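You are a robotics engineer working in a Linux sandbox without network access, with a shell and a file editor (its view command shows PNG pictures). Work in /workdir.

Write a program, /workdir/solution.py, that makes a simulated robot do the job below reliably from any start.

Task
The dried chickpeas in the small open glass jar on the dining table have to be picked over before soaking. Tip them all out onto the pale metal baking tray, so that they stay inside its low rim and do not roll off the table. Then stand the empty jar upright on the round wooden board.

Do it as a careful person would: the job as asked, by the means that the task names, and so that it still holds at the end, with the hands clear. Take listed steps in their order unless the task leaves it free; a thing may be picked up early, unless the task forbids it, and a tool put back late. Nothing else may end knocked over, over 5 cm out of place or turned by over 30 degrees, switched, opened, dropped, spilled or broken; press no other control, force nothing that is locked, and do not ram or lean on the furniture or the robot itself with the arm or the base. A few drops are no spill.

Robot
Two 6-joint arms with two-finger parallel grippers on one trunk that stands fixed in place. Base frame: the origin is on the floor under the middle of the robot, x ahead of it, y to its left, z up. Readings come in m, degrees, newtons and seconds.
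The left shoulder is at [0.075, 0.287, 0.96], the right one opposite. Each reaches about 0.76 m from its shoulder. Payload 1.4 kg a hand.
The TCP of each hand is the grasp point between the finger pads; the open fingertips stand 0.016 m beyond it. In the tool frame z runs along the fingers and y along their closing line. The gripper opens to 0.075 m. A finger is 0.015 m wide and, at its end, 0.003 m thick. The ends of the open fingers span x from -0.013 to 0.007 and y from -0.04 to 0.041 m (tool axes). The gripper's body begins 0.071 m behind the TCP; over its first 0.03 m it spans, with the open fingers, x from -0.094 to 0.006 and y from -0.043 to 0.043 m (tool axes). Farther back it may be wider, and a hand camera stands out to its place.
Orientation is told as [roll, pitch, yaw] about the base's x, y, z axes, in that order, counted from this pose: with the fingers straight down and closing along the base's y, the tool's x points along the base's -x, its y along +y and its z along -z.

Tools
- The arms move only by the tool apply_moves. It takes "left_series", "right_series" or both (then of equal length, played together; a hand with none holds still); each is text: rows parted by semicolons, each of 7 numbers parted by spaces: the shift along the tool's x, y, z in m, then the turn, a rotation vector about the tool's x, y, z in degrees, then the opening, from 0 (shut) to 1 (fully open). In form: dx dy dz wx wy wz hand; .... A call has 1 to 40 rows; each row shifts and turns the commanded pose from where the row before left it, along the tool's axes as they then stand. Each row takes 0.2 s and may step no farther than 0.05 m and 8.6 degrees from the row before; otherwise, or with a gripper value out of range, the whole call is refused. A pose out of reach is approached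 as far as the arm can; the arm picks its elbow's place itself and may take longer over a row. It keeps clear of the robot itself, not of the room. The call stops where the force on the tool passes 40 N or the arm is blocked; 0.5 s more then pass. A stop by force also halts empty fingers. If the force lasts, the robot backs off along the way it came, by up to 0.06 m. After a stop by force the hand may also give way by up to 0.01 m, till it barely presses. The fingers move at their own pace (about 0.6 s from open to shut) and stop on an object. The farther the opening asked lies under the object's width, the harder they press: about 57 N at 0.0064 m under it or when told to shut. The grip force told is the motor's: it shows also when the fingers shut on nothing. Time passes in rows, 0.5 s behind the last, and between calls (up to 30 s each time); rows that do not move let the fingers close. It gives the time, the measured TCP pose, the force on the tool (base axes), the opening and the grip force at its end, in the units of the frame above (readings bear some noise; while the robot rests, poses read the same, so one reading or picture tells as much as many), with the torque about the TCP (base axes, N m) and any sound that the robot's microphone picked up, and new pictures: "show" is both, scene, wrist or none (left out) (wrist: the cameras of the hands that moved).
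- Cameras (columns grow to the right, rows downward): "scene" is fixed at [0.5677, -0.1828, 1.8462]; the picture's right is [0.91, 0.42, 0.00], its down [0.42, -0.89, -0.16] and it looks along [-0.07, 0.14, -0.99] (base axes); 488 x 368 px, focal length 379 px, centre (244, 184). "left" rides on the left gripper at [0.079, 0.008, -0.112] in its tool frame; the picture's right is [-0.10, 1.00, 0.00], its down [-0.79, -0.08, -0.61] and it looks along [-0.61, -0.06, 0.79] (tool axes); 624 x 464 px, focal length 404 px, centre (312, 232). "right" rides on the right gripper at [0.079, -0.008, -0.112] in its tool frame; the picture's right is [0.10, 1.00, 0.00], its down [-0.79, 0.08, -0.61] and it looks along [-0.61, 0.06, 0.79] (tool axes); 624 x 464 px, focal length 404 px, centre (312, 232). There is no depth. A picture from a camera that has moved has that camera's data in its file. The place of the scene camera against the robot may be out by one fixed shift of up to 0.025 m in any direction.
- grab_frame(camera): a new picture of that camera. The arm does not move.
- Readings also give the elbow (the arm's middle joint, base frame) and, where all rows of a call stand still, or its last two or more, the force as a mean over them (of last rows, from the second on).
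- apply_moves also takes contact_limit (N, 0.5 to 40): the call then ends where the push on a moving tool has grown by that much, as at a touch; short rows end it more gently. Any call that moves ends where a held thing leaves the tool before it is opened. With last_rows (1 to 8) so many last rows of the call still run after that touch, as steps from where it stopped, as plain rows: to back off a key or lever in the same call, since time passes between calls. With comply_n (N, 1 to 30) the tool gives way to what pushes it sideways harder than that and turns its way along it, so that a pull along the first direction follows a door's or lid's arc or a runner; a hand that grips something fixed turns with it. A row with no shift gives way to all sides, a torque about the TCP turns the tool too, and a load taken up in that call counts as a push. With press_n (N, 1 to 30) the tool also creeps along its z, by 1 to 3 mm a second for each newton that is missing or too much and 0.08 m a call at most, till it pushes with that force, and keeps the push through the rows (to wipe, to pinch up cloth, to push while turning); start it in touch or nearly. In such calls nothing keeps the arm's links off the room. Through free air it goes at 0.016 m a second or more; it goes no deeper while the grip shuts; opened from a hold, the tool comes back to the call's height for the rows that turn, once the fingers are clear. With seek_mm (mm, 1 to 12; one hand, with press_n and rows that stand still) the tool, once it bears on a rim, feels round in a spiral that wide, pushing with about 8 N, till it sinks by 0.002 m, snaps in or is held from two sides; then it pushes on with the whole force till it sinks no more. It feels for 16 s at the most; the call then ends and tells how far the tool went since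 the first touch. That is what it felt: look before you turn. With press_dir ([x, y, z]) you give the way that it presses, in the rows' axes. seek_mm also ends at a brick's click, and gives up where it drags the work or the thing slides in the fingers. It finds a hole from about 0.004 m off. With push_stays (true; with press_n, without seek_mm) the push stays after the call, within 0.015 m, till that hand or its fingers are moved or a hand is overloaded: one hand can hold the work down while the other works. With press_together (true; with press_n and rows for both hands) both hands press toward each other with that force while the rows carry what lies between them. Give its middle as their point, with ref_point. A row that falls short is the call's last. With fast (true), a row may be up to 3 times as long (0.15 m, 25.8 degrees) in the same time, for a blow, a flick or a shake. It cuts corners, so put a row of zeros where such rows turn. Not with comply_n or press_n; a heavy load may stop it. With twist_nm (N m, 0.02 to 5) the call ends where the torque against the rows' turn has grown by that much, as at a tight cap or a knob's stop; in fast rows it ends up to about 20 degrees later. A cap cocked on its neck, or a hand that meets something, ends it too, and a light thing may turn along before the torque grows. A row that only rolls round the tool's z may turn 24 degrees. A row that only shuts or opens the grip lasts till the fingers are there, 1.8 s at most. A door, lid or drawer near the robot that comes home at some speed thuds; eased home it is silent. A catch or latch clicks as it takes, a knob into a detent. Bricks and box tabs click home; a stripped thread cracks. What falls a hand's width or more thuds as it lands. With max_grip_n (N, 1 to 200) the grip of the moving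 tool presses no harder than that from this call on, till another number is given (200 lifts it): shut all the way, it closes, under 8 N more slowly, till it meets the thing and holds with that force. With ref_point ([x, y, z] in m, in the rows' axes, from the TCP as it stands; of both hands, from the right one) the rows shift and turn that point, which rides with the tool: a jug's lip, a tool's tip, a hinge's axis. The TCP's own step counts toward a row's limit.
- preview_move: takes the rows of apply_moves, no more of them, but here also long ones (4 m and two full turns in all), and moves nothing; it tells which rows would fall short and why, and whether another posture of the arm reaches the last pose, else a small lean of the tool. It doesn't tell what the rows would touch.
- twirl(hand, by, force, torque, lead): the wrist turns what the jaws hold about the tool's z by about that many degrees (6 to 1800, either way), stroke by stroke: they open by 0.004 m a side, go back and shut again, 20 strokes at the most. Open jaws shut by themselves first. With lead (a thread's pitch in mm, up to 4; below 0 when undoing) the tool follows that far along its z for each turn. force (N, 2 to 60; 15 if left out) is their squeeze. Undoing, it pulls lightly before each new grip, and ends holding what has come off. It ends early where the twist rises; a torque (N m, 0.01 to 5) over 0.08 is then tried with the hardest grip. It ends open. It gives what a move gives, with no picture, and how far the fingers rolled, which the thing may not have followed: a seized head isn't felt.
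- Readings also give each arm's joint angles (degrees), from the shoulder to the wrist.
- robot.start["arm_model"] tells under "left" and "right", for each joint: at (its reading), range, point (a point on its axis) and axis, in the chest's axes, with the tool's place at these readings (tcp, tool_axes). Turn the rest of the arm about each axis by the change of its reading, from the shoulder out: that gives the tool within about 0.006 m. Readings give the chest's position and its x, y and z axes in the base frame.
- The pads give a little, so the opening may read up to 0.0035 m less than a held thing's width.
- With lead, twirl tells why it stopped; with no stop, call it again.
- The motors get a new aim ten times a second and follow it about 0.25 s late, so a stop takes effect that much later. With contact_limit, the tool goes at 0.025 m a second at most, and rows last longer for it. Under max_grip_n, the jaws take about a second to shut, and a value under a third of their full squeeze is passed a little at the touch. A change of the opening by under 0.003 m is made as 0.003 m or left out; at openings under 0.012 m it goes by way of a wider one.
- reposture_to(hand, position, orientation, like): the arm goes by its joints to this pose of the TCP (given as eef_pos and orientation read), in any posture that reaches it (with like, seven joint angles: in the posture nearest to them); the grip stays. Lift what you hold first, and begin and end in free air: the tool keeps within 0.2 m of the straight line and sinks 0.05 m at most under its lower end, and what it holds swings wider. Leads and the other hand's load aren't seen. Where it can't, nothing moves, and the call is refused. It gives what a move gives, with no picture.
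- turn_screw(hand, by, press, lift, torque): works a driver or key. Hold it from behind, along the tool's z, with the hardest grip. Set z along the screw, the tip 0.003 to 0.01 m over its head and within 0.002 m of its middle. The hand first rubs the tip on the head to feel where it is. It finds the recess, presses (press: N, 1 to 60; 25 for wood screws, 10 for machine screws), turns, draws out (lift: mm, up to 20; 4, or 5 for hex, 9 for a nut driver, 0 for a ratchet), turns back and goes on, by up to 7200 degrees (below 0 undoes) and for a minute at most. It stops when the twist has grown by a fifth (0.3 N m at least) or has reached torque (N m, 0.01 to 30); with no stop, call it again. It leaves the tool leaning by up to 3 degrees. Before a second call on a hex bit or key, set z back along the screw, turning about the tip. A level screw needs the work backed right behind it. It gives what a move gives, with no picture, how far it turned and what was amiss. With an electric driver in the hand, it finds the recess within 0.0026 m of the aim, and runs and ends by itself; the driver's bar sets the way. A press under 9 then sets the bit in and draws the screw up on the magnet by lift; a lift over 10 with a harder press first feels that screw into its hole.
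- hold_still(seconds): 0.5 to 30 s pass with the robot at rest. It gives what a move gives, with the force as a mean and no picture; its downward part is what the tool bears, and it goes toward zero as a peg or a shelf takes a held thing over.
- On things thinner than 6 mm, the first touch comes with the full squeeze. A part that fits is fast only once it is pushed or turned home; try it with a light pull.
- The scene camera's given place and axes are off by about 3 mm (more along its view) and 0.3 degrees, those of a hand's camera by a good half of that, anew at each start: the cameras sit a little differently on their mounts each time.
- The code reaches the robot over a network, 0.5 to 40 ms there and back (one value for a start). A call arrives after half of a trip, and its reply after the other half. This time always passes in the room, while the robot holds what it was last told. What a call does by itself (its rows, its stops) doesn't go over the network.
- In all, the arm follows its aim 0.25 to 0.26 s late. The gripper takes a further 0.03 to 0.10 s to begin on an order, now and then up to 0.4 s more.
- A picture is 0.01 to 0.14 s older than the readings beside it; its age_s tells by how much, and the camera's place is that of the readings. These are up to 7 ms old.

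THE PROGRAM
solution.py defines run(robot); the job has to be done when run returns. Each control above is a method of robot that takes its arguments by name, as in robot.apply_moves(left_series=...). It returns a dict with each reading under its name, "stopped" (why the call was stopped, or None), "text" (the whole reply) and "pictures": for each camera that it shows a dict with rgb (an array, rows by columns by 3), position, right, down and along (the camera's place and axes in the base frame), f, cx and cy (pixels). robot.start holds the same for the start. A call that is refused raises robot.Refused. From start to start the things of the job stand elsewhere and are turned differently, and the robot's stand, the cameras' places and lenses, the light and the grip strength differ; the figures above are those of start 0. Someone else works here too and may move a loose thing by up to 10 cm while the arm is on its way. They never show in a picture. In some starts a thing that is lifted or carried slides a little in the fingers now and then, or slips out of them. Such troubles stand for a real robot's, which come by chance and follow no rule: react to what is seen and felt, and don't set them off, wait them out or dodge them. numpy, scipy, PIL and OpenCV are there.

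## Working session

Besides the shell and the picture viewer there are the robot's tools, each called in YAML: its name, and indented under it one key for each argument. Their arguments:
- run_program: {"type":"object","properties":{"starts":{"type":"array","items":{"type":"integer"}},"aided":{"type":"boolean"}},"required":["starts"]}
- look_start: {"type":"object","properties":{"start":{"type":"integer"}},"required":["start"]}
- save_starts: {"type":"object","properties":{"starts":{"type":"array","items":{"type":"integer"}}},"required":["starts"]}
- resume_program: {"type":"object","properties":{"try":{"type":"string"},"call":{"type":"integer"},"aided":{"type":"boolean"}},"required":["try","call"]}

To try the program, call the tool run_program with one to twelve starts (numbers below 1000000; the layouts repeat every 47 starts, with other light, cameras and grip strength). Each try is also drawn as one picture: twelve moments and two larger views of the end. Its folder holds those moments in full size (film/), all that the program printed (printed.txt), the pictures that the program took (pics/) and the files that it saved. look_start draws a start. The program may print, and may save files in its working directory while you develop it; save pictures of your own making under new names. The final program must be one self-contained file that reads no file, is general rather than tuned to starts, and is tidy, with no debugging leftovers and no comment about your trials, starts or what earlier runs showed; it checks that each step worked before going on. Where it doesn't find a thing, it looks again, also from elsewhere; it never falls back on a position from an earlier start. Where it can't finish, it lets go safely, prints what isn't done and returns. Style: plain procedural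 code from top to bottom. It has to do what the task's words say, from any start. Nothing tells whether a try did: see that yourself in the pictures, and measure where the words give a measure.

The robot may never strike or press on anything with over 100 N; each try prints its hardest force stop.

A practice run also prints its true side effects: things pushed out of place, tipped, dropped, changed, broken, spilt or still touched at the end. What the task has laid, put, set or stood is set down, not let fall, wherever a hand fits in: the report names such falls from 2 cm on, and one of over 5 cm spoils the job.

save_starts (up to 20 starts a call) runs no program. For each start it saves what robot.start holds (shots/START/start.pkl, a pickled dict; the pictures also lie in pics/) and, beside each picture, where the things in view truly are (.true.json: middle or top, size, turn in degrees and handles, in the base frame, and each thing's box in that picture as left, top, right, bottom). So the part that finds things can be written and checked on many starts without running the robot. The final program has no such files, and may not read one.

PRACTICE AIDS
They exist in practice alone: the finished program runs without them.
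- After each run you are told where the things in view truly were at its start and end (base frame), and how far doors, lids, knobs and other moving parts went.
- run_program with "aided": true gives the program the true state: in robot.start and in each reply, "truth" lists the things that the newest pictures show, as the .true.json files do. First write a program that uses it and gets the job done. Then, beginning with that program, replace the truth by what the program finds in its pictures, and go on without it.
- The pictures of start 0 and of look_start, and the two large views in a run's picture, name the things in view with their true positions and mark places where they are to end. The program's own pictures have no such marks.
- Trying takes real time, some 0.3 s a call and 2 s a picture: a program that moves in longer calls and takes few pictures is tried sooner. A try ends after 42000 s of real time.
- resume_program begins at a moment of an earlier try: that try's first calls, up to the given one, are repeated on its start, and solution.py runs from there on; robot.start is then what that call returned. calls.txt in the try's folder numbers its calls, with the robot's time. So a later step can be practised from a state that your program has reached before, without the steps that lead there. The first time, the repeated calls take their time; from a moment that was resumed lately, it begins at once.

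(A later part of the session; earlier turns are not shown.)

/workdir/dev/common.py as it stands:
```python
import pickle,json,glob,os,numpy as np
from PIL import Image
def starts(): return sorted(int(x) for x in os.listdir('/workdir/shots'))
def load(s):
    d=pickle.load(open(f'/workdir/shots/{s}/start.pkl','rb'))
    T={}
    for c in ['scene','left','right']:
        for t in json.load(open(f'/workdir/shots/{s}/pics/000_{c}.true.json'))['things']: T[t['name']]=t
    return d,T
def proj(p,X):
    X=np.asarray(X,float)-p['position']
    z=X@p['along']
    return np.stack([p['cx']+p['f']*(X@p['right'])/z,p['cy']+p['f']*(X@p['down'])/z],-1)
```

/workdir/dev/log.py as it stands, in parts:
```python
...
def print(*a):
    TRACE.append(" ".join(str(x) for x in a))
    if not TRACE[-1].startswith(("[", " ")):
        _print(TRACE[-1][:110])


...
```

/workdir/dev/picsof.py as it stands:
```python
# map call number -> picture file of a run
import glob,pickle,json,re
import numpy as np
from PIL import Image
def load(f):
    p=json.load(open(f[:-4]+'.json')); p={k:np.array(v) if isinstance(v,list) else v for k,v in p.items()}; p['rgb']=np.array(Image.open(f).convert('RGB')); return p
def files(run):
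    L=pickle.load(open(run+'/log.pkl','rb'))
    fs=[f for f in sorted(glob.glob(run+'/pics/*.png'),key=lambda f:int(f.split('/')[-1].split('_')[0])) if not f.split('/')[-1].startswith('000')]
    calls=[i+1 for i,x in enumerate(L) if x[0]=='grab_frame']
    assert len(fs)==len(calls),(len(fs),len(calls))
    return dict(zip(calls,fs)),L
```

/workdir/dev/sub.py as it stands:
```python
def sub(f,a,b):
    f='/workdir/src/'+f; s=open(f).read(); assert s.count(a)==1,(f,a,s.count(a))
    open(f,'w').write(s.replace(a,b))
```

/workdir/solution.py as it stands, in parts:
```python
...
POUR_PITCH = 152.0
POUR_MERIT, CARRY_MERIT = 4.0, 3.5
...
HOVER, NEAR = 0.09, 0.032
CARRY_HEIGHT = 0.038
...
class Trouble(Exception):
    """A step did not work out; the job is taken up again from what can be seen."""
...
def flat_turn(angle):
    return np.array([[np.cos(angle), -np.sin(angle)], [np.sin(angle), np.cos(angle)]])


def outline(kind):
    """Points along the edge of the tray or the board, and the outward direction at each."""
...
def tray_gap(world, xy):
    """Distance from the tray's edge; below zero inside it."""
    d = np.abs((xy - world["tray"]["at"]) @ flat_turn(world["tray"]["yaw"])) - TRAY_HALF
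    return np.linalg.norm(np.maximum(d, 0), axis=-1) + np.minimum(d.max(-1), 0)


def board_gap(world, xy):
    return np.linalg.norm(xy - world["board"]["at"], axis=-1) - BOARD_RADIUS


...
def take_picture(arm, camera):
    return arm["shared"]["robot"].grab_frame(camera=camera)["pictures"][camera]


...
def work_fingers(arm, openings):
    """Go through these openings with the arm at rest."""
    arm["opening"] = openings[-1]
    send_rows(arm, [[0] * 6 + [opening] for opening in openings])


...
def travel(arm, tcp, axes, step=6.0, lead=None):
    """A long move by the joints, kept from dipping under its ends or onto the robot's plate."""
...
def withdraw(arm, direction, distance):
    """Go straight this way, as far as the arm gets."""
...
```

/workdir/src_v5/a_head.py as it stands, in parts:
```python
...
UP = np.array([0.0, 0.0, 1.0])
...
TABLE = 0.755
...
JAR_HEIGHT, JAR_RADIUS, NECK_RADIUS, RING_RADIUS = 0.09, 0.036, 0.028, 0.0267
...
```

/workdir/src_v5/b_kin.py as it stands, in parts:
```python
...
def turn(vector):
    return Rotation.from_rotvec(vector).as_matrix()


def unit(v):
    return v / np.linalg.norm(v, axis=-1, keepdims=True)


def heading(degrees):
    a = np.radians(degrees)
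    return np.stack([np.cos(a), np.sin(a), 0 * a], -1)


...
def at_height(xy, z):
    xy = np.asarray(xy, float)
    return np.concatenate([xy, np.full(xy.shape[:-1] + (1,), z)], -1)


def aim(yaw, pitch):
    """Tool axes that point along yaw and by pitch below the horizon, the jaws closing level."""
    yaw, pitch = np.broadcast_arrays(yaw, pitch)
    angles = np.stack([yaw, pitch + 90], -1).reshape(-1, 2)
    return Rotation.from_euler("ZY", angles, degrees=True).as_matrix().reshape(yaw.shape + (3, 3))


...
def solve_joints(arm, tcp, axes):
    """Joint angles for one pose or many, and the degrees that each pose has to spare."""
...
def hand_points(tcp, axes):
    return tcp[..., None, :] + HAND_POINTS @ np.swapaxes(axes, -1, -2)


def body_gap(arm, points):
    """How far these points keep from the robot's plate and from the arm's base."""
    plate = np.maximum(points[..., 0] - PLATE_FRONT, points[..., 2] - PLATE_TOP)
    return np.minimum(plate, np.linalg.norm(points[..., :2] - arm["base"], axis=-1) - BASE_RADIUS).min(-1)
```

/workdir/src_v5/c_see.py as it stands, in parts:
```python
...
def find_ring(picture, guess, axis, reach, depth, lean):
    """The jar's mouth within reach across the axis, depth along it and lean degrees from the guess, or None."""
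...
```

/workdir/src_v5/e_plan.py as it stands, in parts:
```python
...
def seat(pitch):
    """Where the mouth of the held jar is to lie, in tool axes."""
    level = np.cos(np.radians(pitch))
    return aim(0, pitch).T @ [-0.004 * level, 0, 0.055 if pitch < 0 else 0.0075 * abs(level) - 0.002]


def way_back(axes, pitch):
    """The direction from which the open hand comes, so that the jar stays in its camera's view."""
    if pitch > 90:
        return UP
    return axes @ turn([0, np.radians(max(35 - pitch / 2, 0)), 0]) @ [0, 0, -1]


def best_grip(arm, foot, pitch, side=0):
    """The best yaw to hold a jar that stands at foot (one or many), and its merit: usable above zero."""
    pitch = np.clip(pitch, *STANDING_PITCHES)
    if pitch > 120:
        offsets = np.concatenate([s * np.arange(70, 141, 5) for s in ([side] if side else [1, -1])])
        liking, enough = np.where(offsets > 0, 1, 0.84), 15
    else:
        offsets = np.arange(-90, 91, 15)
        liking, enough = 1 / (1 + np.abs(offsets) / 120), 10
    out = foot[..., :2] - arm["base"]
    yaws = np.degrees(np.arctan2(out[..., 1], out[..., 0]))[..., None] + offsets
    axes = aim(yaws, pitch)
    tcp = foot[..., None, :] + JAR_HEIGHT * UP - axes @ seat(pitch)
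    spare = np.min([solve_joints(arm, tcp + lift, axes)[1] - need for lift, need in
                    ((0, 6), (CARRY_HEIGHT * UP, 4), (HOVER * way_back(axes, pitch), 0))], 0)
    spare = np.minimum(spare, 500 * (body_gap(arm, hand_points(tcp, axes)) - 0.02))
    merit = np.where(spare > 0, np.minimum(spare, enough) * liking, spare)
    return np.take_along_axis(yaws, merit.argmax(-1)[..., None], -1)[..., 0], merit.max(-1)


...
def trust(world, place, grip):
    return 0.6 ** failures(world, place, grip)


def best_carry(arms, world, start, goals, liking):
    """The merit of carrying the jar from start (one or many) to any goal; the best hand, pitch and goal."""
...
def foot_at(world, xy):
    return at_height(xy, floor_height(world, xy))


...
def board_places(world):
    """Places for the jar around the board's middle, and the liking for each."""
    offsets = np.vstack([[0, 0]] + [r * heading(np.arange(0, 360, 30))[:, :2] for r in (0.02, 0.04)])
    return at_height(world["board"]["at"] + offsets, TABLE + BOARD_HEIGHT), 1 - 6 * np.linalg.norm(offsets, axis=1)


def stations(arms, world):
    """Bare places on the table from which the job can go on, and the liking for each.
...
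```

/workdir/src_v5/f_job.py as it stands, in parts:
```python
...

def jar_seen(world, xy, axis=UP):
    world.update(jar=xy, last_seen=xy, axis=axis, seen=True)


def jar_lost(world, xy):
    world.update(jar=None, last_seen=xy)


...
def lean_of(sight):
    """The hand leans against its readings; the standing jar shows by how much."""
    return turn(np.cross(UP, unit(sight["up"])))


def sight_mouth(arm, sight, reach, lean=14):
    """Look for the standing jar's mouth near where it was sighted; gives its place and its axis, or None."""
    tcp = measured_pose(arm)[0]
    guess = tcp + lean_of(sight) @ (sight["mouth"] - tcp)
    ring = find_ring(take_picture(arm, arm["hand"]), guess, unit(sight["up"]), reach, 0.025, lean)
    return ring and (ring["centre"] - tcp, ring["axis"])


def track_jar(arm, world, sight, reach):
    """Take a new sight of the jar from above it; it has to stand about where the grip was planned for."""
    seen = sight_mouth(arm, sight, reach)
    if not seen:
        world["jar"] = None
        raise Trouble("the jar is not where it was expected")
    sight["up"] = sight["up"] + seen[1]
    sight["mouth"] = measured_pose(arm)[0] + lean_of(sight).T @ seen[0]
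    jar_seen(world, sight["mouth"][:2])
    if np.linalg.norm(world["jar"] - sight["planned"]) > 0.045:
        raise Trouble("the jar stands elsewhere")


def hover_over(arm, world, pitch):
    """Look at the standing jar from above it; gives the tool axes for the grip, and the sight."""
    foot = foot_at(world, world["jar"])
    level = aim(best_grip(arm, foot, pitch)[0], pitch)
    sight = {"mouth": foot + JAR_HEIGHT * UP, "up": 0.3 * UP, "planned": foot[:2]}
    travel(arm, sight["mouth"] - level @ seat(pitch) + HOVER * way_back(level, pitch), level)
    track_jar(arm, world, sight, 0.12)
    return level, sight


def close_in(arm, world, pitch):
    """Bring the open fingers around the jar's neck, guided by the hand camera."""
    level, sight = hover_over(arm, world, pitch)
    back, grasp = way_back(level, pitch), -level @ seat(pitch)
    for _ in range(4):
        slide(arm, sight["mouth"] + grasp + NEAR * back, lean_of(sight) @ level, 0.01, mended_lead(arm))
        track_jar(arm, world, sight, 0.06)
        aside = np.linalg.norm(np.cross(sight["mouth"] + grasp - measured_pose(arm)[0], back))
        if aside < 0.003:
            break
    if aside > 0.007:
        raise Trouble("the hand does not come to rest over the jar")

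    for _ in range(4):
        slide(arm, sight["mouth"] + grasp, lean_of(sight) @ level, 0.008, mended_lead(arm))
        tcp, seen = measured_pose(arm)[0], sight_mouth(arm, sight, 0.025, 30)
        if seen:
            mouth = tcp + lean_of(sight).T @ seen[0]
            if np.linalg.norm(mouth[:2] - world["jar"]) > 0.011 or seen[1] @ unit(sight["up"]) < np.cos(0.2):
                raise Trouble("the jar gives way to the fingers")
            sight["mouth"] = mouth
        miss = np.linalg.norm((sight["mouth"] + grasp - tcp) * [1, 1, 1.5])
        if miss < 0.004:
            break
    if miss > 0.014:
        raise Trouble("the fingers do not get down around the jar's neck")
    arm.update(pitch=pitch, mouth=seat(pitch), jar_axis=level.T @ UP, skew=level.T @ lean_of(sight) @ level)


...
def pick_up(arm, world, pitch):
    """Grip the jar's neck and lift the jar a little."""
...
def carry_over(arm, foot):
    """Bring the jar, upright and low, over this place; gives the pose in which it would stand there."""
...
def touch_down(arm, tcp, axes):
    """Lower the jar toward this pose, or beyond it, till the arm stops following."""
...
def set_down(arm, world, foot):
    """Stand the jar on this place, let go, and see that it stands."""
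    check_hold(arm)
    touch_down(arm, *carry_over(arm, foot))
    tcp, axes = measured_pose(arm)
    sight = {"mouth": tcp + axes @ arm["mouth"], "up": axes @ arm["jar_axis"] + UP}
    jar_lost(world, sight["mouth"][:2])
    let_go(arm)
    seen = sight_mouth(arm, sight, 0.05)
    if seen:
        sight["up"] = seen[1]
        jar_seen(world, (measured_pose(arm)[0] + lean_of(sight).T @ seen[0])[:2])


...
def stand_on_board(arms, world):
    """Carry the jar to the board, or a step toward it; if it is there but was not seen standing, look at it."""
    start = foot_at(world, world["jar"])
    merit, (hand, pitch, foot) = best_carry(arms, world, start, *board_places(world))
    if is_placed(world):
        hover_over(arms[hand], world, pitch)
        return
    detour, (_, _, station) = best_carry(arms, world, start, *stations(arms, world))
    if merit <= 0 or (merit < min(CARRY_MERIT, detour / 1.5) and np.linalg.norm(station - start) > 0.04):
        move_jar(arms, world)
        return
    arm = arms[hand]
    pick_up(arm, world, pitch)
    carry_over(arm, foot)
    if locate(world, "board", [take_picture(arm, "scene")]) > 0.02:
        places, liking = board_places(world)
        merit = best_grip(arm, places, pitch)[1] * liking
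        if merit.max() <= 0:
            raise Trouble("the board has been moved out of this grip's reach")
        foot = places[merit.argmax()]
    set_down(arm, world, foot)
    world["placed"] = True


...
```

View /workdir/pics/l598.png

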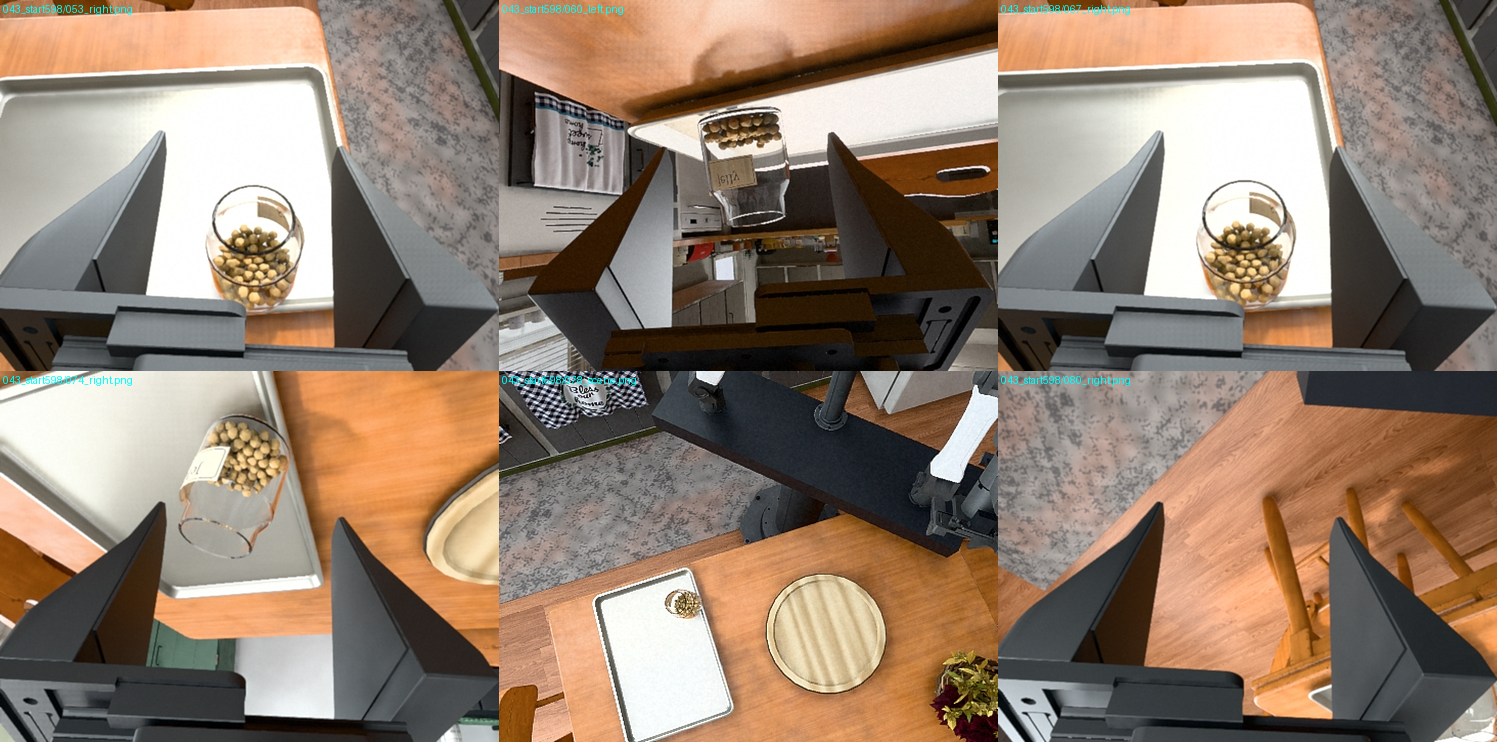

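View /workdir/pics/v043.png

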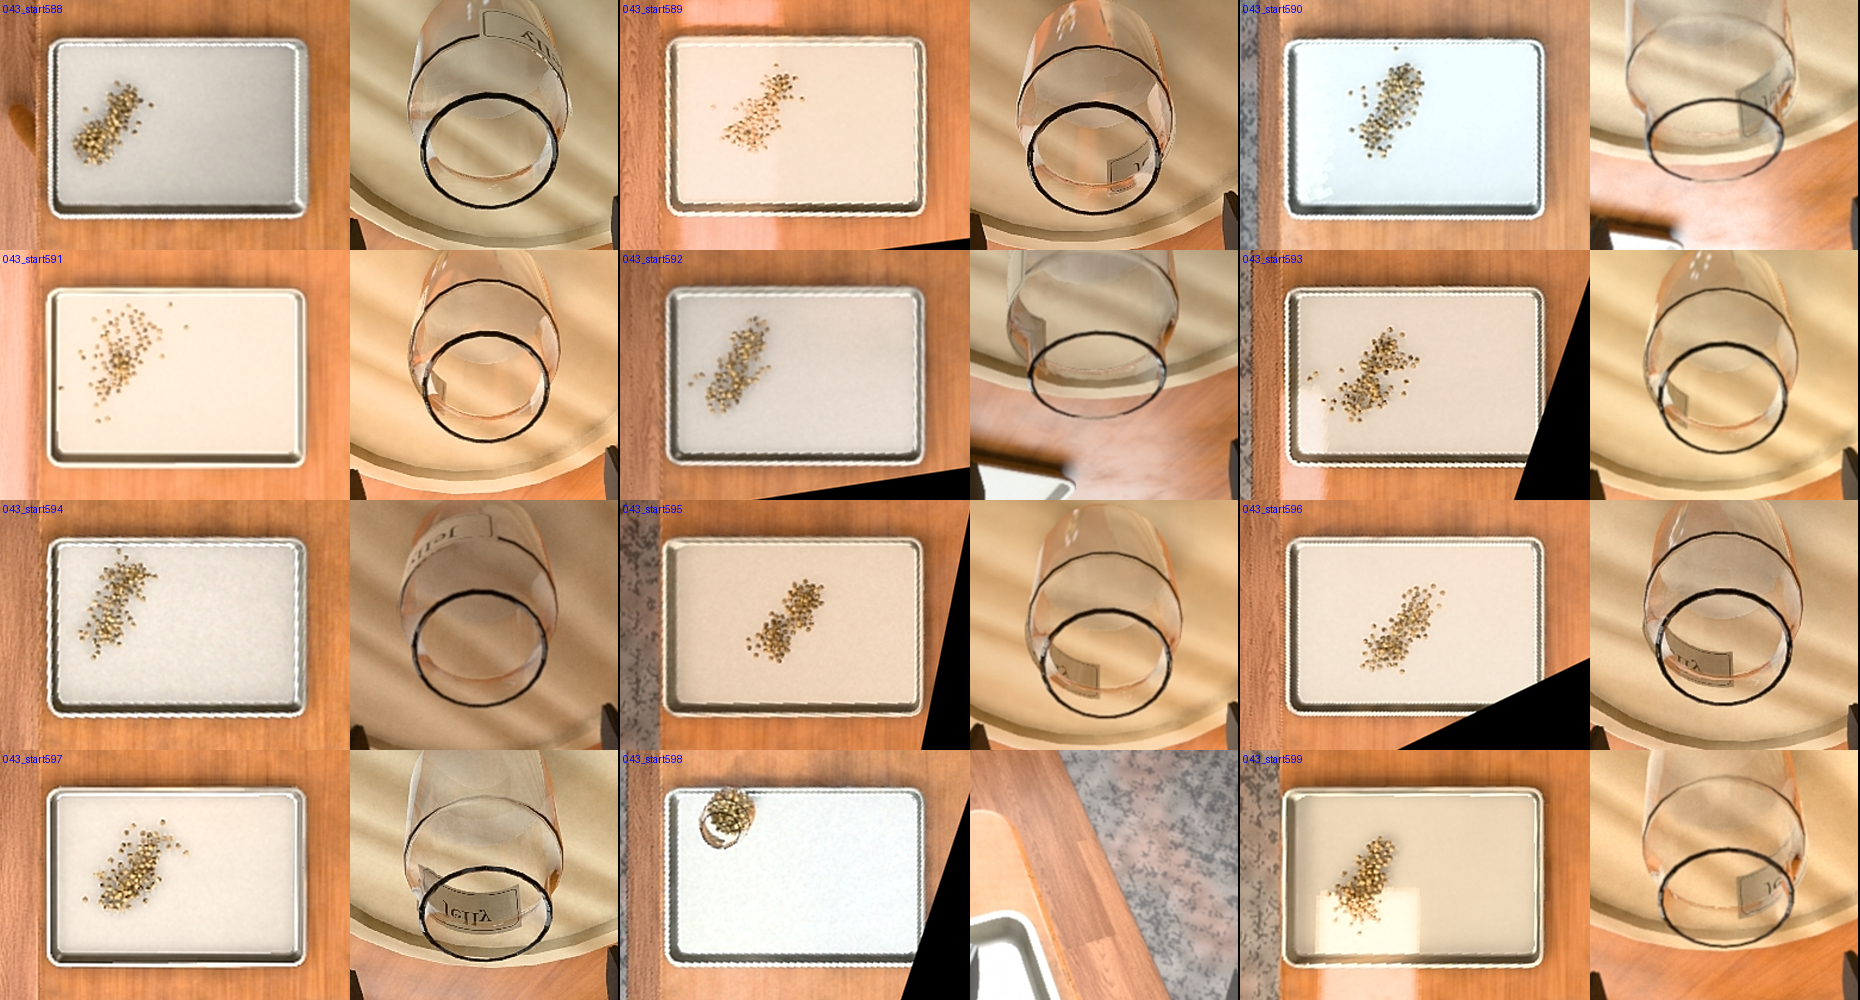

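```bash
cd /workdir/dev && cat src.py && cat > t_lean.py <<'E'
from src import *
from picsof import files,load
np.set_printoptions(precision=4,suppress=True)
F,L=files('../runs/043_start598')
for c in (43,53,67,74):
    if c not in F: continue
    p=load(F[c])
    g=np.array([0.5899,-0.1213,TABLE+0.003+0.09])
    for lean in (14,30):
        r=find_ring(p,g,UP,0.12,0.025,lean)
        print(c,F[c][-14:],lean,r and (r['centre'],r['axis'],np.degrees(np.arccos(r['axis'][2])),r['support']))
E
python3 t_lean.py; grep -n "ring\|PICK" ../runs/043_start598/trace.txt | sed -n 12,60p
```

```text
import glob
for f in sorted(glob.glob('/workdir/src/*.py')): exec(compile(open(f).read(),f,'exec'))
from common import starts,load
np.set_printoptions(precision=3,suppress=True,linewidth=190)
class FakeRobot:
    def __init__(s,d): s.start=d
43 /053_right.png 14 None
43 /053_right.png 30 (array([ 0.589 , -0.1306,  0.8549]), array([ 0.2396, -0.133 ,  0.9617]), np.float64(15.90407679206542), np.float64(1.0))
53 /067_right.png 14 None
53 /067_right.png 30 (array([ 0.589 , -0.1316,  0.8547]), array([ 0.2389, -0.1381,  0.9612]), np.float64(16.01807482460639), np.float64(1.0))
67 /086_right.png 14 None
67 /086_right.png 30 None
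79:   ring None
90: == PICK left -48.0 [ 0.5839 -0.1123]
104: == PICK right 152.0 [ 0.5869 -0.1213]
107:   ring None
118: == PICK right -20.0 [ 0.5839 -0.1123]
133: == PICK right 90.0 [ 0.196 -0.446]
136:   ring None
146: == PICK right 40.0 [ 0.7089 -0.1443]
149:   ring None
159: == PICK right 60.0 [ 0.464 -0.714]
162:   ring None
172: == PICK right 60.0 [ 0.5869 -0.1213]
175:   ring None
185: == PICK right 40.0 [ 0.6589 -0.0577]
188:   ring None
198: == PICK left 130.0 [ 0.5839 -0.1123]
213: == PICK right 90.0 [ 0.208 -0.458]
216:   ring None
225: == PICK right 152.0 [ 0.5589 -0.0577]
228:   ring None
239: == PICK right 152.0 [ 0.5089 -0.1443]
242:   ring None
253: == PICK right 40.0 [ 0.7089 -0.1443]
256:   ring None
266: == PICK right 50.0 [ 0.464 -0.714]
269:   ring None
279: == PICK right 60.0 [ 0.5869 -0.1213]
282:   ring None
292: == PICK right 150.0 [ 0.5839 -0.1123]
306: == PICK right 152.0 [ 0.5589 -0.2309]
309:   ring None
320: == PICK right 40.0 [ 0.6589 -0.0577]
323:   ring None
333: == PICK right 105.0 [ 0.208 -0.458]
336:   ring None
346: == PICK right 50.0 [ 0.6589 -0.2309]
349:   ring None
358: == PICK right 152.0 [ 0.5589 -0.0577]
361:   ring None
373: == PICK right 60.0 [ 0.464 -0.714]
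376:   ring None
386: == PICK right 50.0 [ 0.5869 -0.1213]
389:   ring None
398: == PICK right 152.0 [ 0.5089 -0.1443]
401:   ring None
412: == PICK right 40.0 [ 0.7089 -0.1443]
415:   ring None
425: == PICK left -48.0 [ 0.5839 -0.1123]
439: == PICK right 152.0 [ 0.5589 -0.2309]
```

```bash
cd /workdir/dev && cat build.sh topple.py sub.py; ls
```

```text
#!/bin/bash
# build.sh [dev] -> solution.py
cd /workdir
python3 - "$@" <<'PY'
import glob,sys
parts=[open(f).read().strip('\n') for f in sorted(glob.glob('src/*.py'))]
if len(sys.argv)>1: parts+=[open('dev/%s.py'%a).read().strip('\n') for a in sys.argv[1:]]
open('solution.py','w').write('\n\n\n'.join(parts)+'\n')
PY
# ---- development only: push the emptied jar over, then photograph it
def lying_poses(arm, pitch, at, theta):
    lean = np.arange(-180, 180, 5.0)
    jar = Rotation.from_euler("ZYZ", np.stack([theta + 0 * lean, 70 + 0 * lean, -lean], 1), degrees=True).as_matrix()
    axis = aim(0, pitch).T @ UP
    axes = jar @ np.vstack([across(axis), axis])
    tcp = at_height(at, TABLE + 0.095) + 0.04 * heading(theta) - axes @ seat(pitch)
    pts = hand_points(tcp, axes)
    spare = np.minimum(solve_joints(arm, tcp, axes)[1], solve_joints(arm, tcp - 0.025 * UP, axes)[1])
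    spare = np.minimum(np.minimum(spare, 500 * (body_gap(arm, pts) - 0.02)), 500 * (pts[..., 2].min(-1) - TABLE - 0.055))
    i = spare.argmax()
    return spare[i], tcp[i], axes[i]


def knock_over(arms, world, thetas):
    foot = foot_at(world, world["jar"])
    for theta in thetas:
        at = foot[:2] + 0.035 * heading(theta)[:2]
        if min(tray_gap(world, at), board_gap(world, at)) < 0.05 or at[0] < foot[0]:
            at = foot[:2] + [0.02, 0]
        m, hand, pitch = max((min(best_grip(arms[h], foot, p)[1], lying_poses(arms[h], p, at, theta)[0], 10) * q, h, p) for h in HANDS
                             for p, q in ((80.0, 1), (70.0, .8), (60.0, .6), (50.0, .4), (152.0, .7)))
        if m > 1:
            break
    print("THETA", theta)
    arm = arms[hand]
    pick_up(arm, world, pitch)
    m, tcp, axes = lying_poses(arm, pitch, at, theta)
    travel(arm, tcp, axes)
    slide(arm, tcp - 0.025 * UP, axes, lead=lag(arm))
    with suppress(Trouble):
        work_fingers(arm, [0.74, 0.8, 0.9, 1, 1])
    withdraw(arm, -axes[:, 2], 0.04)
    rise_to(arm, TABLE + 0.13)
    jar_lost(world, foot[:2])


_stand, _stand_up, _lay_down = stand_on_board, stand_up, lay_down


def stand_on_board(arms, world):
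    if world.get("knocked"):
        return _stand(arms, world)
    seed = int(arms["right"]["shared"]["robot"].start["pictures"]["scene"]["rgb"].sum())
    knock_over(arms, world, np.random.default_rng(seed).uniform(-110, 110, 30))
    world["knocked"] = True


def stand_up(arms, world):
    """First take it by the body, if that is in reach, and lay it far off with its mouth away."""
    centre = foot_at(world, world["jar"]) + JAR_RADIUS * UP
    merit, (hand, pitch) = best_lying_grip(arms, world, centre, world["axis"], TURNING_PITCHES)
    if world.get("far") or merit <= 0:
        return _stand_up(arms, world)
    arm = arms[hand]
    pick_up(arm, world, pitch)
    world["far"] = True
    places = stations(arms, world)[0]
    centres, ways = np.broadcast_arrays(places[:, None] + JAR_RADIUS * UP, heading(np.arange(-45, 46, 15)))
    room = np.minimum(tray_gap(world, centres[..., :2]), board_gap(world, centres[..., :2]))
    score = np.where(lying_merit(arm, centres, ways, pitch) > 1, centres[..., 0] + 3 * np.minimum(room, 0.06), 0)
    best = np.unravel_index(score.argmax(), score.shape)
    print("FAR", centres[best], ways[best])
    tcp, axes = lying_grip(centres[best], ways[best], pitch)
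    travel(arm, tcp + CARRY_HEIGHT * UP, axes, step=4)
    touch_down(arm, tcp, axes)
    jar_lost(world, centres[best][:2])
    let_go(arm)
def sub(f,a,b):
    f='/workdir/src/'+f; s=open(f).read(); assert s.count(a)==1,(f,a,s.count(a))
    open(f,'w').write(s.replace(a,b))
around.py
blind.py
build.sh
common.py
data.py
e1.py
e2.py
ed1.py
ed2.py
ed3.py
ends.py
flatres.pkl
flatset.pkl
flatset.py
kin.py
lib.py
log.py
lyset.py
mk.sh
mont.py
mouths.py
picsof.py
plan.py
replay.py
ring_a.pkl
ring_b.pkl
ring_c.pkl
ring_d.pkl
ringset.pkl
ringset.py
scenes.py
see.py
showcalls.py
src.py
stats.py
sub.py
t_around.py
t_ch.py
t_flat.py
t_flat2.py
t_flat3.py
t_guess.py
t_lean.py
t_look.py
t_ly.py
t_ly2.py
t_ly3.py
t_ly4.py
t_mouth2.py
t_multi.py
t_ontray.py
t_peas.py
t_plan.py
t_plan2.py
t_right.py
t_ring1.py
t_ring2.py
t_ring3.py
t_scene_ring.py
t_st.py
t_table.py
t_wire.py
t_wire2.py
t_wood.py
topple.py
v_ch.py
v_flat.py
v_ly.py
verify.py
```

```bash
cd /workdir/dev && python3 - <<'E'
from src import *
for p in (5,15,24,30,40,50,60,105,140,152,158,170):
    a=aim(0,p); tcp=JAR_HEIGHT*UP-a@seat(p)
    print(p, round(hand_points(tcp,a)[:,2].min(),3))
E
grep -n "best_grip\|best_carry\|lean_of\|sight_mouth\|\"axis\"\]" ../src/*.py | cut -c1-170
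```

```text
5 -0.0
15 0.02
24 0.04
30 0.054
40 0.071
50 0.07
60 0.071
105 0.072
140 0.053
152 0.031
158 0.02
170 0.002
../src/b_kin.py:41:    axes, tool = np.array(model["axis"])[real], np.array(model["tool_axes"]).T
../src/c_see.py:267:             and r["axis"] @ axis > np.cos(np.radians(lean))]
../src/c_see.py:274:    rim = np.rint(project(picture, circle(ring["centre"], ring["axis"], RING_RADIUS))).astype(np.int32)
../src/e_plan.py:18:def best_grip(arm, foot, pitch, side=0):
../src/e_plan.py:47:def best_carry(arms, world, start, goals, liking):
../src/e_plan.py:52:            at_goals = best_grip(arms[hand], goals, pitch)[1] * liking
../src/e_plan.py:53:            merit = np.minimum(best_grip(arms[hand], start, pitch)[1], at_goals.max())
../src/e_plan.py:85:            merit = np.minimum(merit, best_grip(arms[hand], places, pitch)[1].max())
../src/e_plan.py:110:        onward = best_carry(arms, world, places, *board_places(world))[0]
../src/e_plan.py:112:        onward = best_grip(arms["right"], places, POUR_PITCH)[1] - POUR_MERIT
../src/f_job.py:76:def lean_of(sight):
../src/f_job.py:81:def sight_mouth(arm, sight, reach, lean=14):
../src/f_job.py:84:    guess = tcp + lean_of(sight) @ (sight["mouth"] - tcp)
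../src/f_job.py:86:    return ring and (ring["centre"] - tcp, ring["axis"])
../src/f_job.py:91:    seen = sight_mouth(arm, sight, reach)
../src/f_job.py:96:    sight["mouth"] = measured_pose(arm)[0] + lean_of(sight).T @ seen[0]
../src/f_job.py:105:    level = aim(best_grip(arm, foot, pitch)[0], pitch)
../src/f_job.py:117:        slide(arm, sight["mouth"] + grasp + NEAR * back, lean_of(sight) @ level, 0.01, mended_lead(arm))
../src/f_job.py:126:        slide(arm, sight["mouth"] + grasp, lean_of(sight) @ level, 0.008, mended_lead(arm))
../src/f_job.py:127:        tcp, seen = measured_pose(arm)[0], sight_mouth(arm, sight, 0.025, 30)
../src/f_job.py:129:            mouth = tcp + lean_of(sight).T @ seen[0]
../src/f_job.py:138:    arm.update(pitch=pitch, mouth=seat(pitch), jar_axis=level.T @ UP, skew=level.T @ lean_of(sight) @ level)
../src/f_job.py:143:    centre, axis = foot_at(world, world["jar"]) + JAR_RADIUS * UP, world["axis"]
../src/f_job.py:151:    as_planned = axis @ world["axis"] > 0
../src/f_job.py:179:        arm["jar_axis"] = unit(axes.T @ ring["axis"] * [1, 0, 1])
../src/f_job.py:190:        withdraw(arm, -world["axis"], 0.007)
../src/f_job.py:199:    if stands(world["axis"]):
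../src/f_job.py:209:    if stands(world["axis"]):
../src/f_job.py:234:    axes = aim(best_grip(arm, foot, pitch, wrist_side(arm))[0], pitch) @ arm["skew"]
../src/f_job.py:262:    seen = sight_mouth(arm, sight, 0.05)
../src/f_job.py:265:        jar_seen(world, (measured_pose(arm)[0] + lean_of(sight).T @ seen[0])[:2])
../src/f_job.py:288:    merit = best_grip(arm, places, arm["pitch"], wrist_side(arm))[1]
../src/f_job.py:296:    merit, (hand, pitch, foot) = best_carry(arms, world, foot_at(world, world["jar"]), *stations(arms, world))
../src/f_job.py:308:    merit, (hand, pitch) = best_lying_grip(arms, world, centre, world["axis"], RIGHTING_PITCHES | TURNING_PITCHES)
../src/f_job.py:370:    if best_grip(arm, start, POUR_PITCH)[1] * trust(world, start, ("right", POUR_PITCH)) < POUR_MERIT:
../src/f_job.py:383:    return world["placed"] and stands(world["axis"]) and board_gap(world, world["jar"]) < -2 * JAR_RADIUS
../src/f_job.py:389:    merit, (hand, pitch, foot) = best_carry(arms, world, start, *board_places(world))
../src/f_job.py:393:    detour, (_, _, station) = best_carry(arms, world, start, *stations(arms, world))
../src/f_job.py:402:        merit = best_grip(arm, places, pitch)[1] * liking
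../src/f_job.py:437:            if not stands(world["axis"]):
```

```bash
cd /workdir/dev && python3 - <<'E'
from sub import sub
sub('b_kin.py','''def heading(degrees):''','''def turn_onto(axis, other):
    """The shortest turn that takes one direction to the other."""
    return turn(np.cross(axis, other) / np.sinc(np.arccos(min(axis @ other, 1)) / np.pi))


def heading(degrees):''')
sub('e_plan.py','''def best_grip(arm, foot, pitch, side=0):
    """The best yaw to hold a jar that stands at foot (one or many), and its merit: usable above zero."""
''','''def best_grip(arm, foot, pitch, side=0, axis=UP):
    """The best yaw to hold a jar that stands or leans at foot (one or many), and its merit: usable above zero."""
''')
sub('e_plan.py','''    axes = aim(yaws, pitch)
    tcp = foot[..., None, :] + JAR_HEIGHT * UP - axes @ seat(pitch)
    spare = np.min([solve_joints(arm, tcp + lift, axes)[1] - need for lift, need in
                    ((0, 6), (CARRY_HEIGHT * UP, 4), (HOVER * way_back(axes, pitch), 0))], 0)
    spare = np.minimum(spare, 500 * (body_gap(arm, hand_points(tcp, axes)) - 0.02))
''','''    axes, back = grip_axes(yaws, pitch, axis)
    tcp = foot[..., None, :] + JAR_HEIGHT * UP - axes @ seat(pitch)
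    points = hand_points(tcp, axes)
    spare = np.min([solve_joints(arm, tcp + lift, axes)[1] - need for lift, need in
                    ((0, 6), (CARRY_HEIGHT * UP, 4), (HOVER * back, 0))], 0)
    spare = np.min([spare, 500 * (body_gap(arm, points) - 0.02), 5000 * (points[..., 2].min(-1) - TABLE - 0.015)], 0)
''')
sub('e_plan.py','''def best_grip(arm, foot''','''def grip_axes(yaw, pitch, axis):
    """The tool axes of a grip on a jar with this axis, and the direction from which the hand comes."""
    level, leaning = aim(yaw, pitch), turn_onto(UP, axis)
    return leaning @ level, way_back(level, pitch) @ leaning.T


def best_grip(arm, foot''')
sub('e_plan.py','def best_carry(arms, world, start, goals, liking):','def best_carry(arms, world, start, goals, liking, axis=UP):')
sub('e_plan.py','np.minimum(best_grip(arms[hand], start, pitch)[1], at_goals.max())','np.minimum(best_grip(arms[hand], start, pitch, axis=axis)[1], at_goals.max())')
sub('f_job.py','''    return turn(np.cross(UP, unit(sight["up"])))''','''    return turn_onto(sight["axis"], unit(sight["up"]))''')
sub('f_job.py','''def track_jar(arm, world, sight, reach):
    """Take a new sight of the jar from above it; it has to stand about where the grip was planned for."""
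    seen = sight_mouth(arm, sight, reach)
    if not seen:
        world["jar"] = None
        raise''','''def look_for_leaning(arm, world, mouth):
    """A jar that has come down on the edge of the tray or the board leans there; note it if it is seen so."""
    if min(abs(tray_gap(world, mouth[:2])), abs(board_gap(world, mouth[:2]))) > 0.08:
        return
    picture = take_picture(arm, arm["hand"])
    rings = (find_ring(picture, mouth, unit(UP + 0.4 * way), 0.06, 0.025, 20) for way in heading(np.arange(0, 360, 60)))
    ring = max(filter(None, rings), key=lambda r: r["support"], default=None)
    if ring and ring["support"] > 0.7:
        jar_seen(world, ring["centre"][:2], ring["axis"])
        raise Trouble("the jar leans on a rim")


def track_jar(arm, world, sight, reach):
    """Take a new sight of the jar from above it; it has to stand about where the grip was planned for."""
    seen = sight_mouth(arm, sight, reach)
    if not seen:
        look_for_leaning(arm, world, sight["mouth"])
        world["jar"] = None
        raise''')
sub('f_job.py','''    jar_seen(world, sight["mouth"][:2])
    if np''','''    jar_seen(world, sight["mouth"][:2], sight["axis"])
    if np''')
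sub('f_job.py','''    """Look at the standing jar from above it; gives the tool axes for the grip, and the sight."""
    foot = foot_at(world, world["jar"])
    level = aim(best_grip(arm, foot, pitch)[0], pitch)
    sight = {"mouth": foot + JAR_HEIGHT * UP, "up": 0.3 * UP, "planned": foot[:2]}
    travel(arm, sight["mouth"] - level @ seat(pitch) + HOVER * way_back(level, pitch), level)
    track_jar(arm, world, sight, 0.12)
    return level, sight
''','''    """Look at the standing jar from above it; gives the grip's tool axes, the hand's way back and the sight."""
    foot, axis = foot_at(world, world["jar"]), world["axis"]
    axes, back = grip_axes(best_grip(arm, foot, pitch, axis=axis)[0], pitch, axis)
    sight = {"mouth": foot + JAR_HEIGHT * UP, "axis": axis, "up": 0.3 * axis, "planned": foot[:2]}
    travel(arm, sight["mouth"] - axes @ seat(pitch) + HOVER * back, axes)
    track_jar(arm, world, sight, 0.12)
    return axes, back, sight
''')
sub('f_job.py','''    level, sight = hover_over(arm, world, pitch)
    back, grasp = way_back(level, pitch), -level @ seat(pitch)
''','''    axes, back, sight = hover_over(arm, world, pitch)
    grasp = -axes @ seat(pitch)
''')
sub('f_job.py','NEAR * back, lean_of(sight) @ level,','NEAR * back, lean_of(sight) @ axes,')
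sub('f_job.py','+ grasp, lean_of(sight) @ level,','+ grasp, lean_of(sight) @ axes,')
sub('f_job.py','jar_axis=level.T @ UP, skew=level.T @ lean_of(sight) @ level)','jar_axis=axes.T @ sight["axis"], skew=axes.T @ lean_of(sight) @ axes)')
sub('f_job.py','''sight = {"mouth": tcp + axes @ arm["mouth"], "up"''','''sight = {"mouth": tcp + axes @ arm["mouth"], "axis": UP, "up"''')
sub('f_job.py','''    merit, (hand, pitch, foot) = best_carry(arms, world, foot_at(world, world["jar"]), *stations(arms, world))
''','''    start = foot_at(world, world["jar"])
    merit, (hand, pitch, foot) = best_carry(arms, world, start, *stations(arms, world), world["axis"])
''')
sub('f_job.py','''    if best_grip(arm, start, POUR_PITCH)[1] * trust(world, start, ("right", POUR_PITCH)) < POUR_MERIT:
''','''    merit = best_grip(arm, start, POUR_PITCH)[1] * trust(world, start, ("right", POUR_PITCH))
    if merit < POUR_MERIT or leans(world["axis"]):
''')
sub('f_job.py','''def jar_seen(''','''def leans(axis):
    return bool(axis[2] < 0.99)


def jar_seen(''')
sub('f_job.py','best_carry(arms, world, start, *board_places(world))\n    if is_placed','best_carry(arms, world, start, *board_places(world), world["axis"])\n    if is_placed')
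sub('f_job.py','detour, (_, _, station) = best_carry(arms, world, start, *stations(arms, world))','detour, (_, _, station) = best_carry(arms, world, start, *stations(arms, world), world["axis"])')
E
cat > prop.py <<'E'
# ---- development only: first stand the jar with part of its base on the tray's or the board's rim
_empty, _stand = empty_jar, stand_on_board


def prop_up(arms, world, rng, kind):
    start = foot_at(world, world["jar"])
    edge, outward = outline(kind)
    r = flat_turn(world[kind]["yaw"])
    side = rng.choice([-1, 1]) if kind == "tray" else 1
    off = side * rng.uniform(0.010, 0.028) - (0.004 if kind == "tray" else 0)
    places = at_height(world[kind]["at"] + (edge + outward * off) @ r.T, TABLE + 0.016)
    places = places[np.linalg.norm(places - start, axis=1) < 0.3]
    places = places[np.argsort(np.linalg.norm(places - start, axis=1))[:14]]
    merit, (hand, pitch, foot) = best_carry(arms, world, start, places, rng.uniform(0.7, 1, len(places)))
    print("PROP", kind, round(off, 3), foot, round(float(merit), 1))
    arm = arms[hand]
    pick_up(arm, world, pitch)
    touch_down(arm, *carry_over(arm, foot))
    with suppress(Trouble):
        work_fingers(arm, [0.74, 0.76, 0.8, 0.84, 0.88, 0.92, 0.96, 1, 1])
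    jar_lost(world, foot[:2])
    world["propped"] = world.get("propped", 0) + 1
    with suppress(Trouble):
        withdraw(arm, way_back(arm["command"][1], arm["pitch"]), HOVER)


def _rng(arms, n):
    return np.random.default_rng(n + int(arms["right"]["shared"]["robot"].start["pictures"]["scene"]["rgb"].sum()))


def empty_jar(arms, world):
    if world.get("propped"):
        return _empty(arms, world)
    prop_up(arms, world, _rng(arms, 0), "tray")


def stand_on_board(arms, world):
    if world.get("propped") > 1:
        return _stand(arms, world)
    rng = _rng(arms, 1)
    prop_up(arms, world, rng, rng.choice(["tray", "board"]))
E
./build.sh log; cd ..; python3 -c "import solution"; awk 'length>120' solution.py | head
```

```text
            small["pictures"] = {c: {k: v for k, v in p.items() if k != "rgb"} for c, p in (r.get("pictures") or {}).items()}
                    msg += " t %.1f %s x%d at %s w %.4f gf %.0f F %s" % (r["clock"], h, rows, np.array(r[h + "_eef_pos"]), r[h + "_gripper_width"], r[h + "_gripper_force"], r[h + "_ft_force"])
    print("   HELD mouth %s depth %.1f pitch %.0f tilt %.0f true-read %s" % (np.round(1000 * arm["mouth"], 1), 1000 * arm["mouth"] @ arm["jar_axis"], 90 + np.degrees(np.arctan2(arm["jar_axis"][0], -arm["jar_axis"][2])),
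_wrap("find_ring", lambda r, *a, **k: print("   ring", r and "%s axis %s sup %.2f" % (r["centre"], np.round(r["axis"], 2), r["support"])))
_wrap("find_flat_thing", lambda r, p, world, kind: print("   ", kind, r and "%s yaw %.0f score %.2f" % (r["at"], np.degrees(r["yaw"]), r["score"])))
_wrap("find_lying", lambda r, *a: print("    lying %.2f %s heading %.0f rise %.0f" % (r[0], r[1], np.degrees(np.arctan2(r[2][1], r[2][0])), np.degrees(np.arcsin(r[2][2])))))
_wrap("track_jar", lambda r, arm, world, sight, reach: print("    sight", sight["mouth"], "off", np.round(1000 * (sight["mouth"] - measured_pose(arm)[0]), 1)))
```

resume_program:
  try: "043_start598"
  call: 41

```text
start 598: the program ran to its end; ended at 369 s after 230 calls; force stops 0; side effects: none; picture: runs/044_start598/film.png
truly, at the start (base frame, m): jelly jar middle [0.379, -0.024, 0.8], turned 0.0 degrees; baking tray middle [0.707, -0.113, 0.764], turned 45.0 degrees; round serving board middle [0.474, 0.233, 0.763], turned 45.0 degrees
truly, at the end (base frame, m): jelly jar middle [0.495, 0.23, 0.816], turned 60.0 degrees; baking tray middle [0.706, -0.113, 0.764], turned 45.0 degrees; round serving board middle [0.474, 0.233, 0.763], turned 45.0 degrees; wicker flower vase middle [0.471, 0.618, 0.919], turned 45.0 degrees
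truly, parts that move: far table leaf slides from 0 (shut) to 300 (open) mm: 0 at the start, 0 to 0 on the way, 0 at the end; near table leaf slides from 0 (shut) to 300 (open) mm: 0 at the start, 0 to 0 on the way, 0 at the end
Taking the job up again: the jar leans on a rim
Taking the job up again: the left arm was stopped: stopped in row 7 (left hand): the held thing left the tool;
Done: the chickpeas lie on the tray and the empty jar stands on the board.
```

```bash
cd /workdir && grep -v "^\[.*t [0-9]" runs/044_start598/trace.txt | cut -c1-160 | head -70
```

```text
[1] grab_frame scene
    board [0.4877 0.23  ] yaw 0 score 1.00
    tray [ 0.7187 -0.1125] yaw 45 score 0.82
    pea guesses [array([ 0.584, -0.11 ]), array([ 0.464, -0.714]), array([ 0.208, -0.458])]
    guess [ 0.584 -0.11 ] [0. 0. 1.]
 == PICK right 152.0 [ 0.584 -0.11 ]
[3] grab_frame right
   ring None
[4] grab_frame right
   ring [ 0.5896 -0.1308  0.856 ] axis [ 0.23 -0.14  0.96] sup 1.00
   ring None
   ring None
   ring None
   ring [ 0.592  -0.1332  0.8439] axis [ 0.12 -0.19  0.97] sup 0.65
   ring [ 0.5896 -0.1308  0.856 ] axis [ 0.23 -0.14  0.96] sup 1.00
Taking the job up again: the jar leans on a rim
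[7] grab_frame scene
    board [0.4875 0.2299] yaw 0 score 1.00
    tray [ 0.7187 -0.1125] yaw 45 score 0.82
    carry 3.0 ('right', 50.0, array([ 0.496, -0.022,  0.755]))
 == PICK right 50.0 [ 0.5896 -0.1308]
[9] grab_frame right
   ring [ 0.5755 -0.128   0.8465] axis [ 0.24 -0.16  0.96] sup 0.79
    sight [ 0.5759 -0.1299  0.846 ] off [  8.2  24.7 -91.2]
[11] grab_frame right
   ring [ 0.5799 -0.1272  0.846 ] axis [ 0.23 -0.16  0.96] sup 0.62
    sight [ 0.5799 -0.128   0.8458] off [  8.9   7.9 -34.1]
[13] grab_frame right
   ring [ 0.5843 -0.1269  0.8472] axis [ 0.23 -0.16  0.96] sup 0.65
[15] grab_frame right
   ring [ 0.5838 -0.1281  0.8474] axis [ 0.23 -0.16  0.96] sup 0.64
[17] grab_frame right
   ring [ 0.5841 -0.1292  0.8477] axis [ 0.23 -0.17  0.96] sup 0.64
[19] grab_frame right
   ring [ 0.5842 -0.1296  0.8476] axis [ 0.23 -0.16  0.96] sup 0.67
[26] grab_frame right
   ring [ 0.5833 -0.1278  0.877 ] axis [ 0.29 -0.16  0.94] sup 0.76
   HELD mouth [ 1.7  1.1 -7.8] depth 4.7 pitch 48 tilt 19 true-read None
 == SET [ 0.496 -0.022  0.755]
[28] grab_frame right
   ring None
   HELD mouth [ 1.7  1.1 -7.8] depth 4.7 pitch 48 tilt 4 true-read None
[43] grab_frame right
   ring [ 0.4942 -0.0196  0.8314] axis [0.06 0.03 1.  ] sup 0.74
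[46] grab_frame scene
    board [0.4877 0.2298] yaw 0 score 1.00
    tray [ 0.7188 -0.1124] yaw 45 score 0.87
 == PICK right 152.0 [ 0.4986 -0.0174]
[48] grab_frame right
   ring [ 0.5026 -0.0197  0.8462] axis [0.05 0.07 1.  ] sup 0.99
    sight [ 0.5062 -0.0152  0.8464] off [  3.1   5.7 -86.8]
[50] grab_frame right
   ring [ 0.5071 -0.0164  0.8477] axis [0.05 0.06 1.  ] sup 1.00
    sight [ 0.5083 -0.0148  0.8477] off [  1.3   1.  -27.8]
[52] grab_frame right
   ring [ 0.5072 -0.0165  0.8478] axis [0.05 0.06 1.  ] sup 1.00
    sight [ 0.5084 -0.0149  0.8478] off [ -0.8   1.2 -27.8]
[54] grab_frame right
   ring [ 0.5083 -0.0142  0.8477] axis [0.06 0.05 1.  ] sup 0.99
[56] grab_frame right
   ring [ 0.5083 -0.0137  0.8481] axis [0.06 0.05 1.  ] sup 0.97
[63] grab_frame right
   ring [ 0.5105 -0.0134  0.8883] axis [ 0.1  -0.01  0.99] sup 0.88
   HELD mouth [ 5.   0.2 -5.9] depth 7.0 pitch 156 tilt 6 true-read None
   spot [ 0.656 -0.15 ] 2.5 152.5 True
[65] grab_frame scene
    tray [ 0.719  -0.1127] yaw 45 score 0.76
[66] grab_frame right
   ring [ 0.6224 -0.1591  0.8968] axis [-0.03 -0.1   0.99] sup 0.85
   HELD mouth [ 4.7  1.1 -6.1] depth 6.7 pitch 157 tilt 5 true-read None
```

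View /workdir/runs/044_start598/film.png

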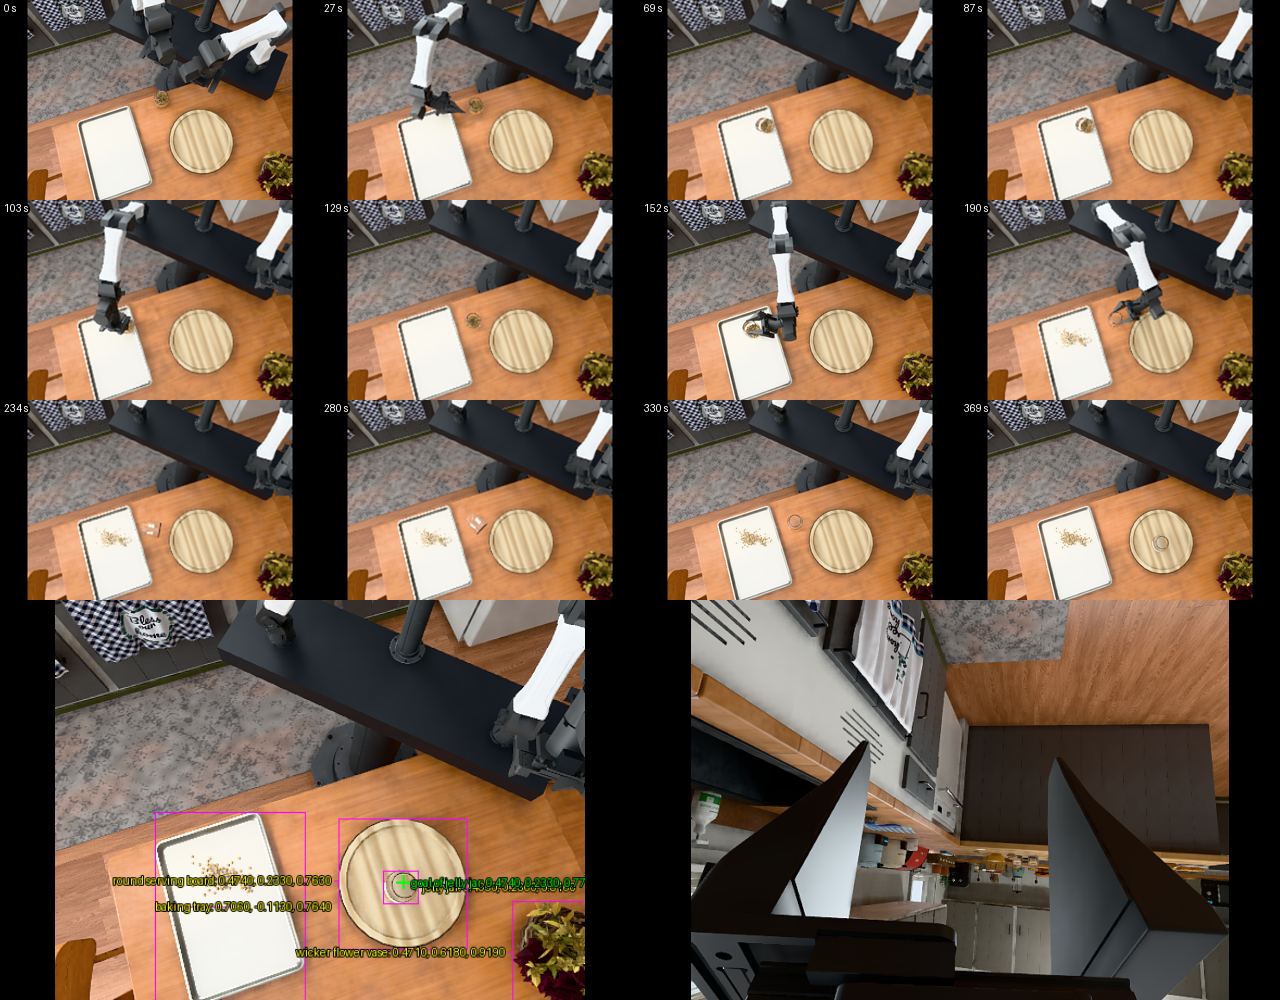

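```bash
cd /workdir && cp -r src src_v6 && dev/build.sh log prop && python3 -c "import solution"
```

```text
(no output)
```

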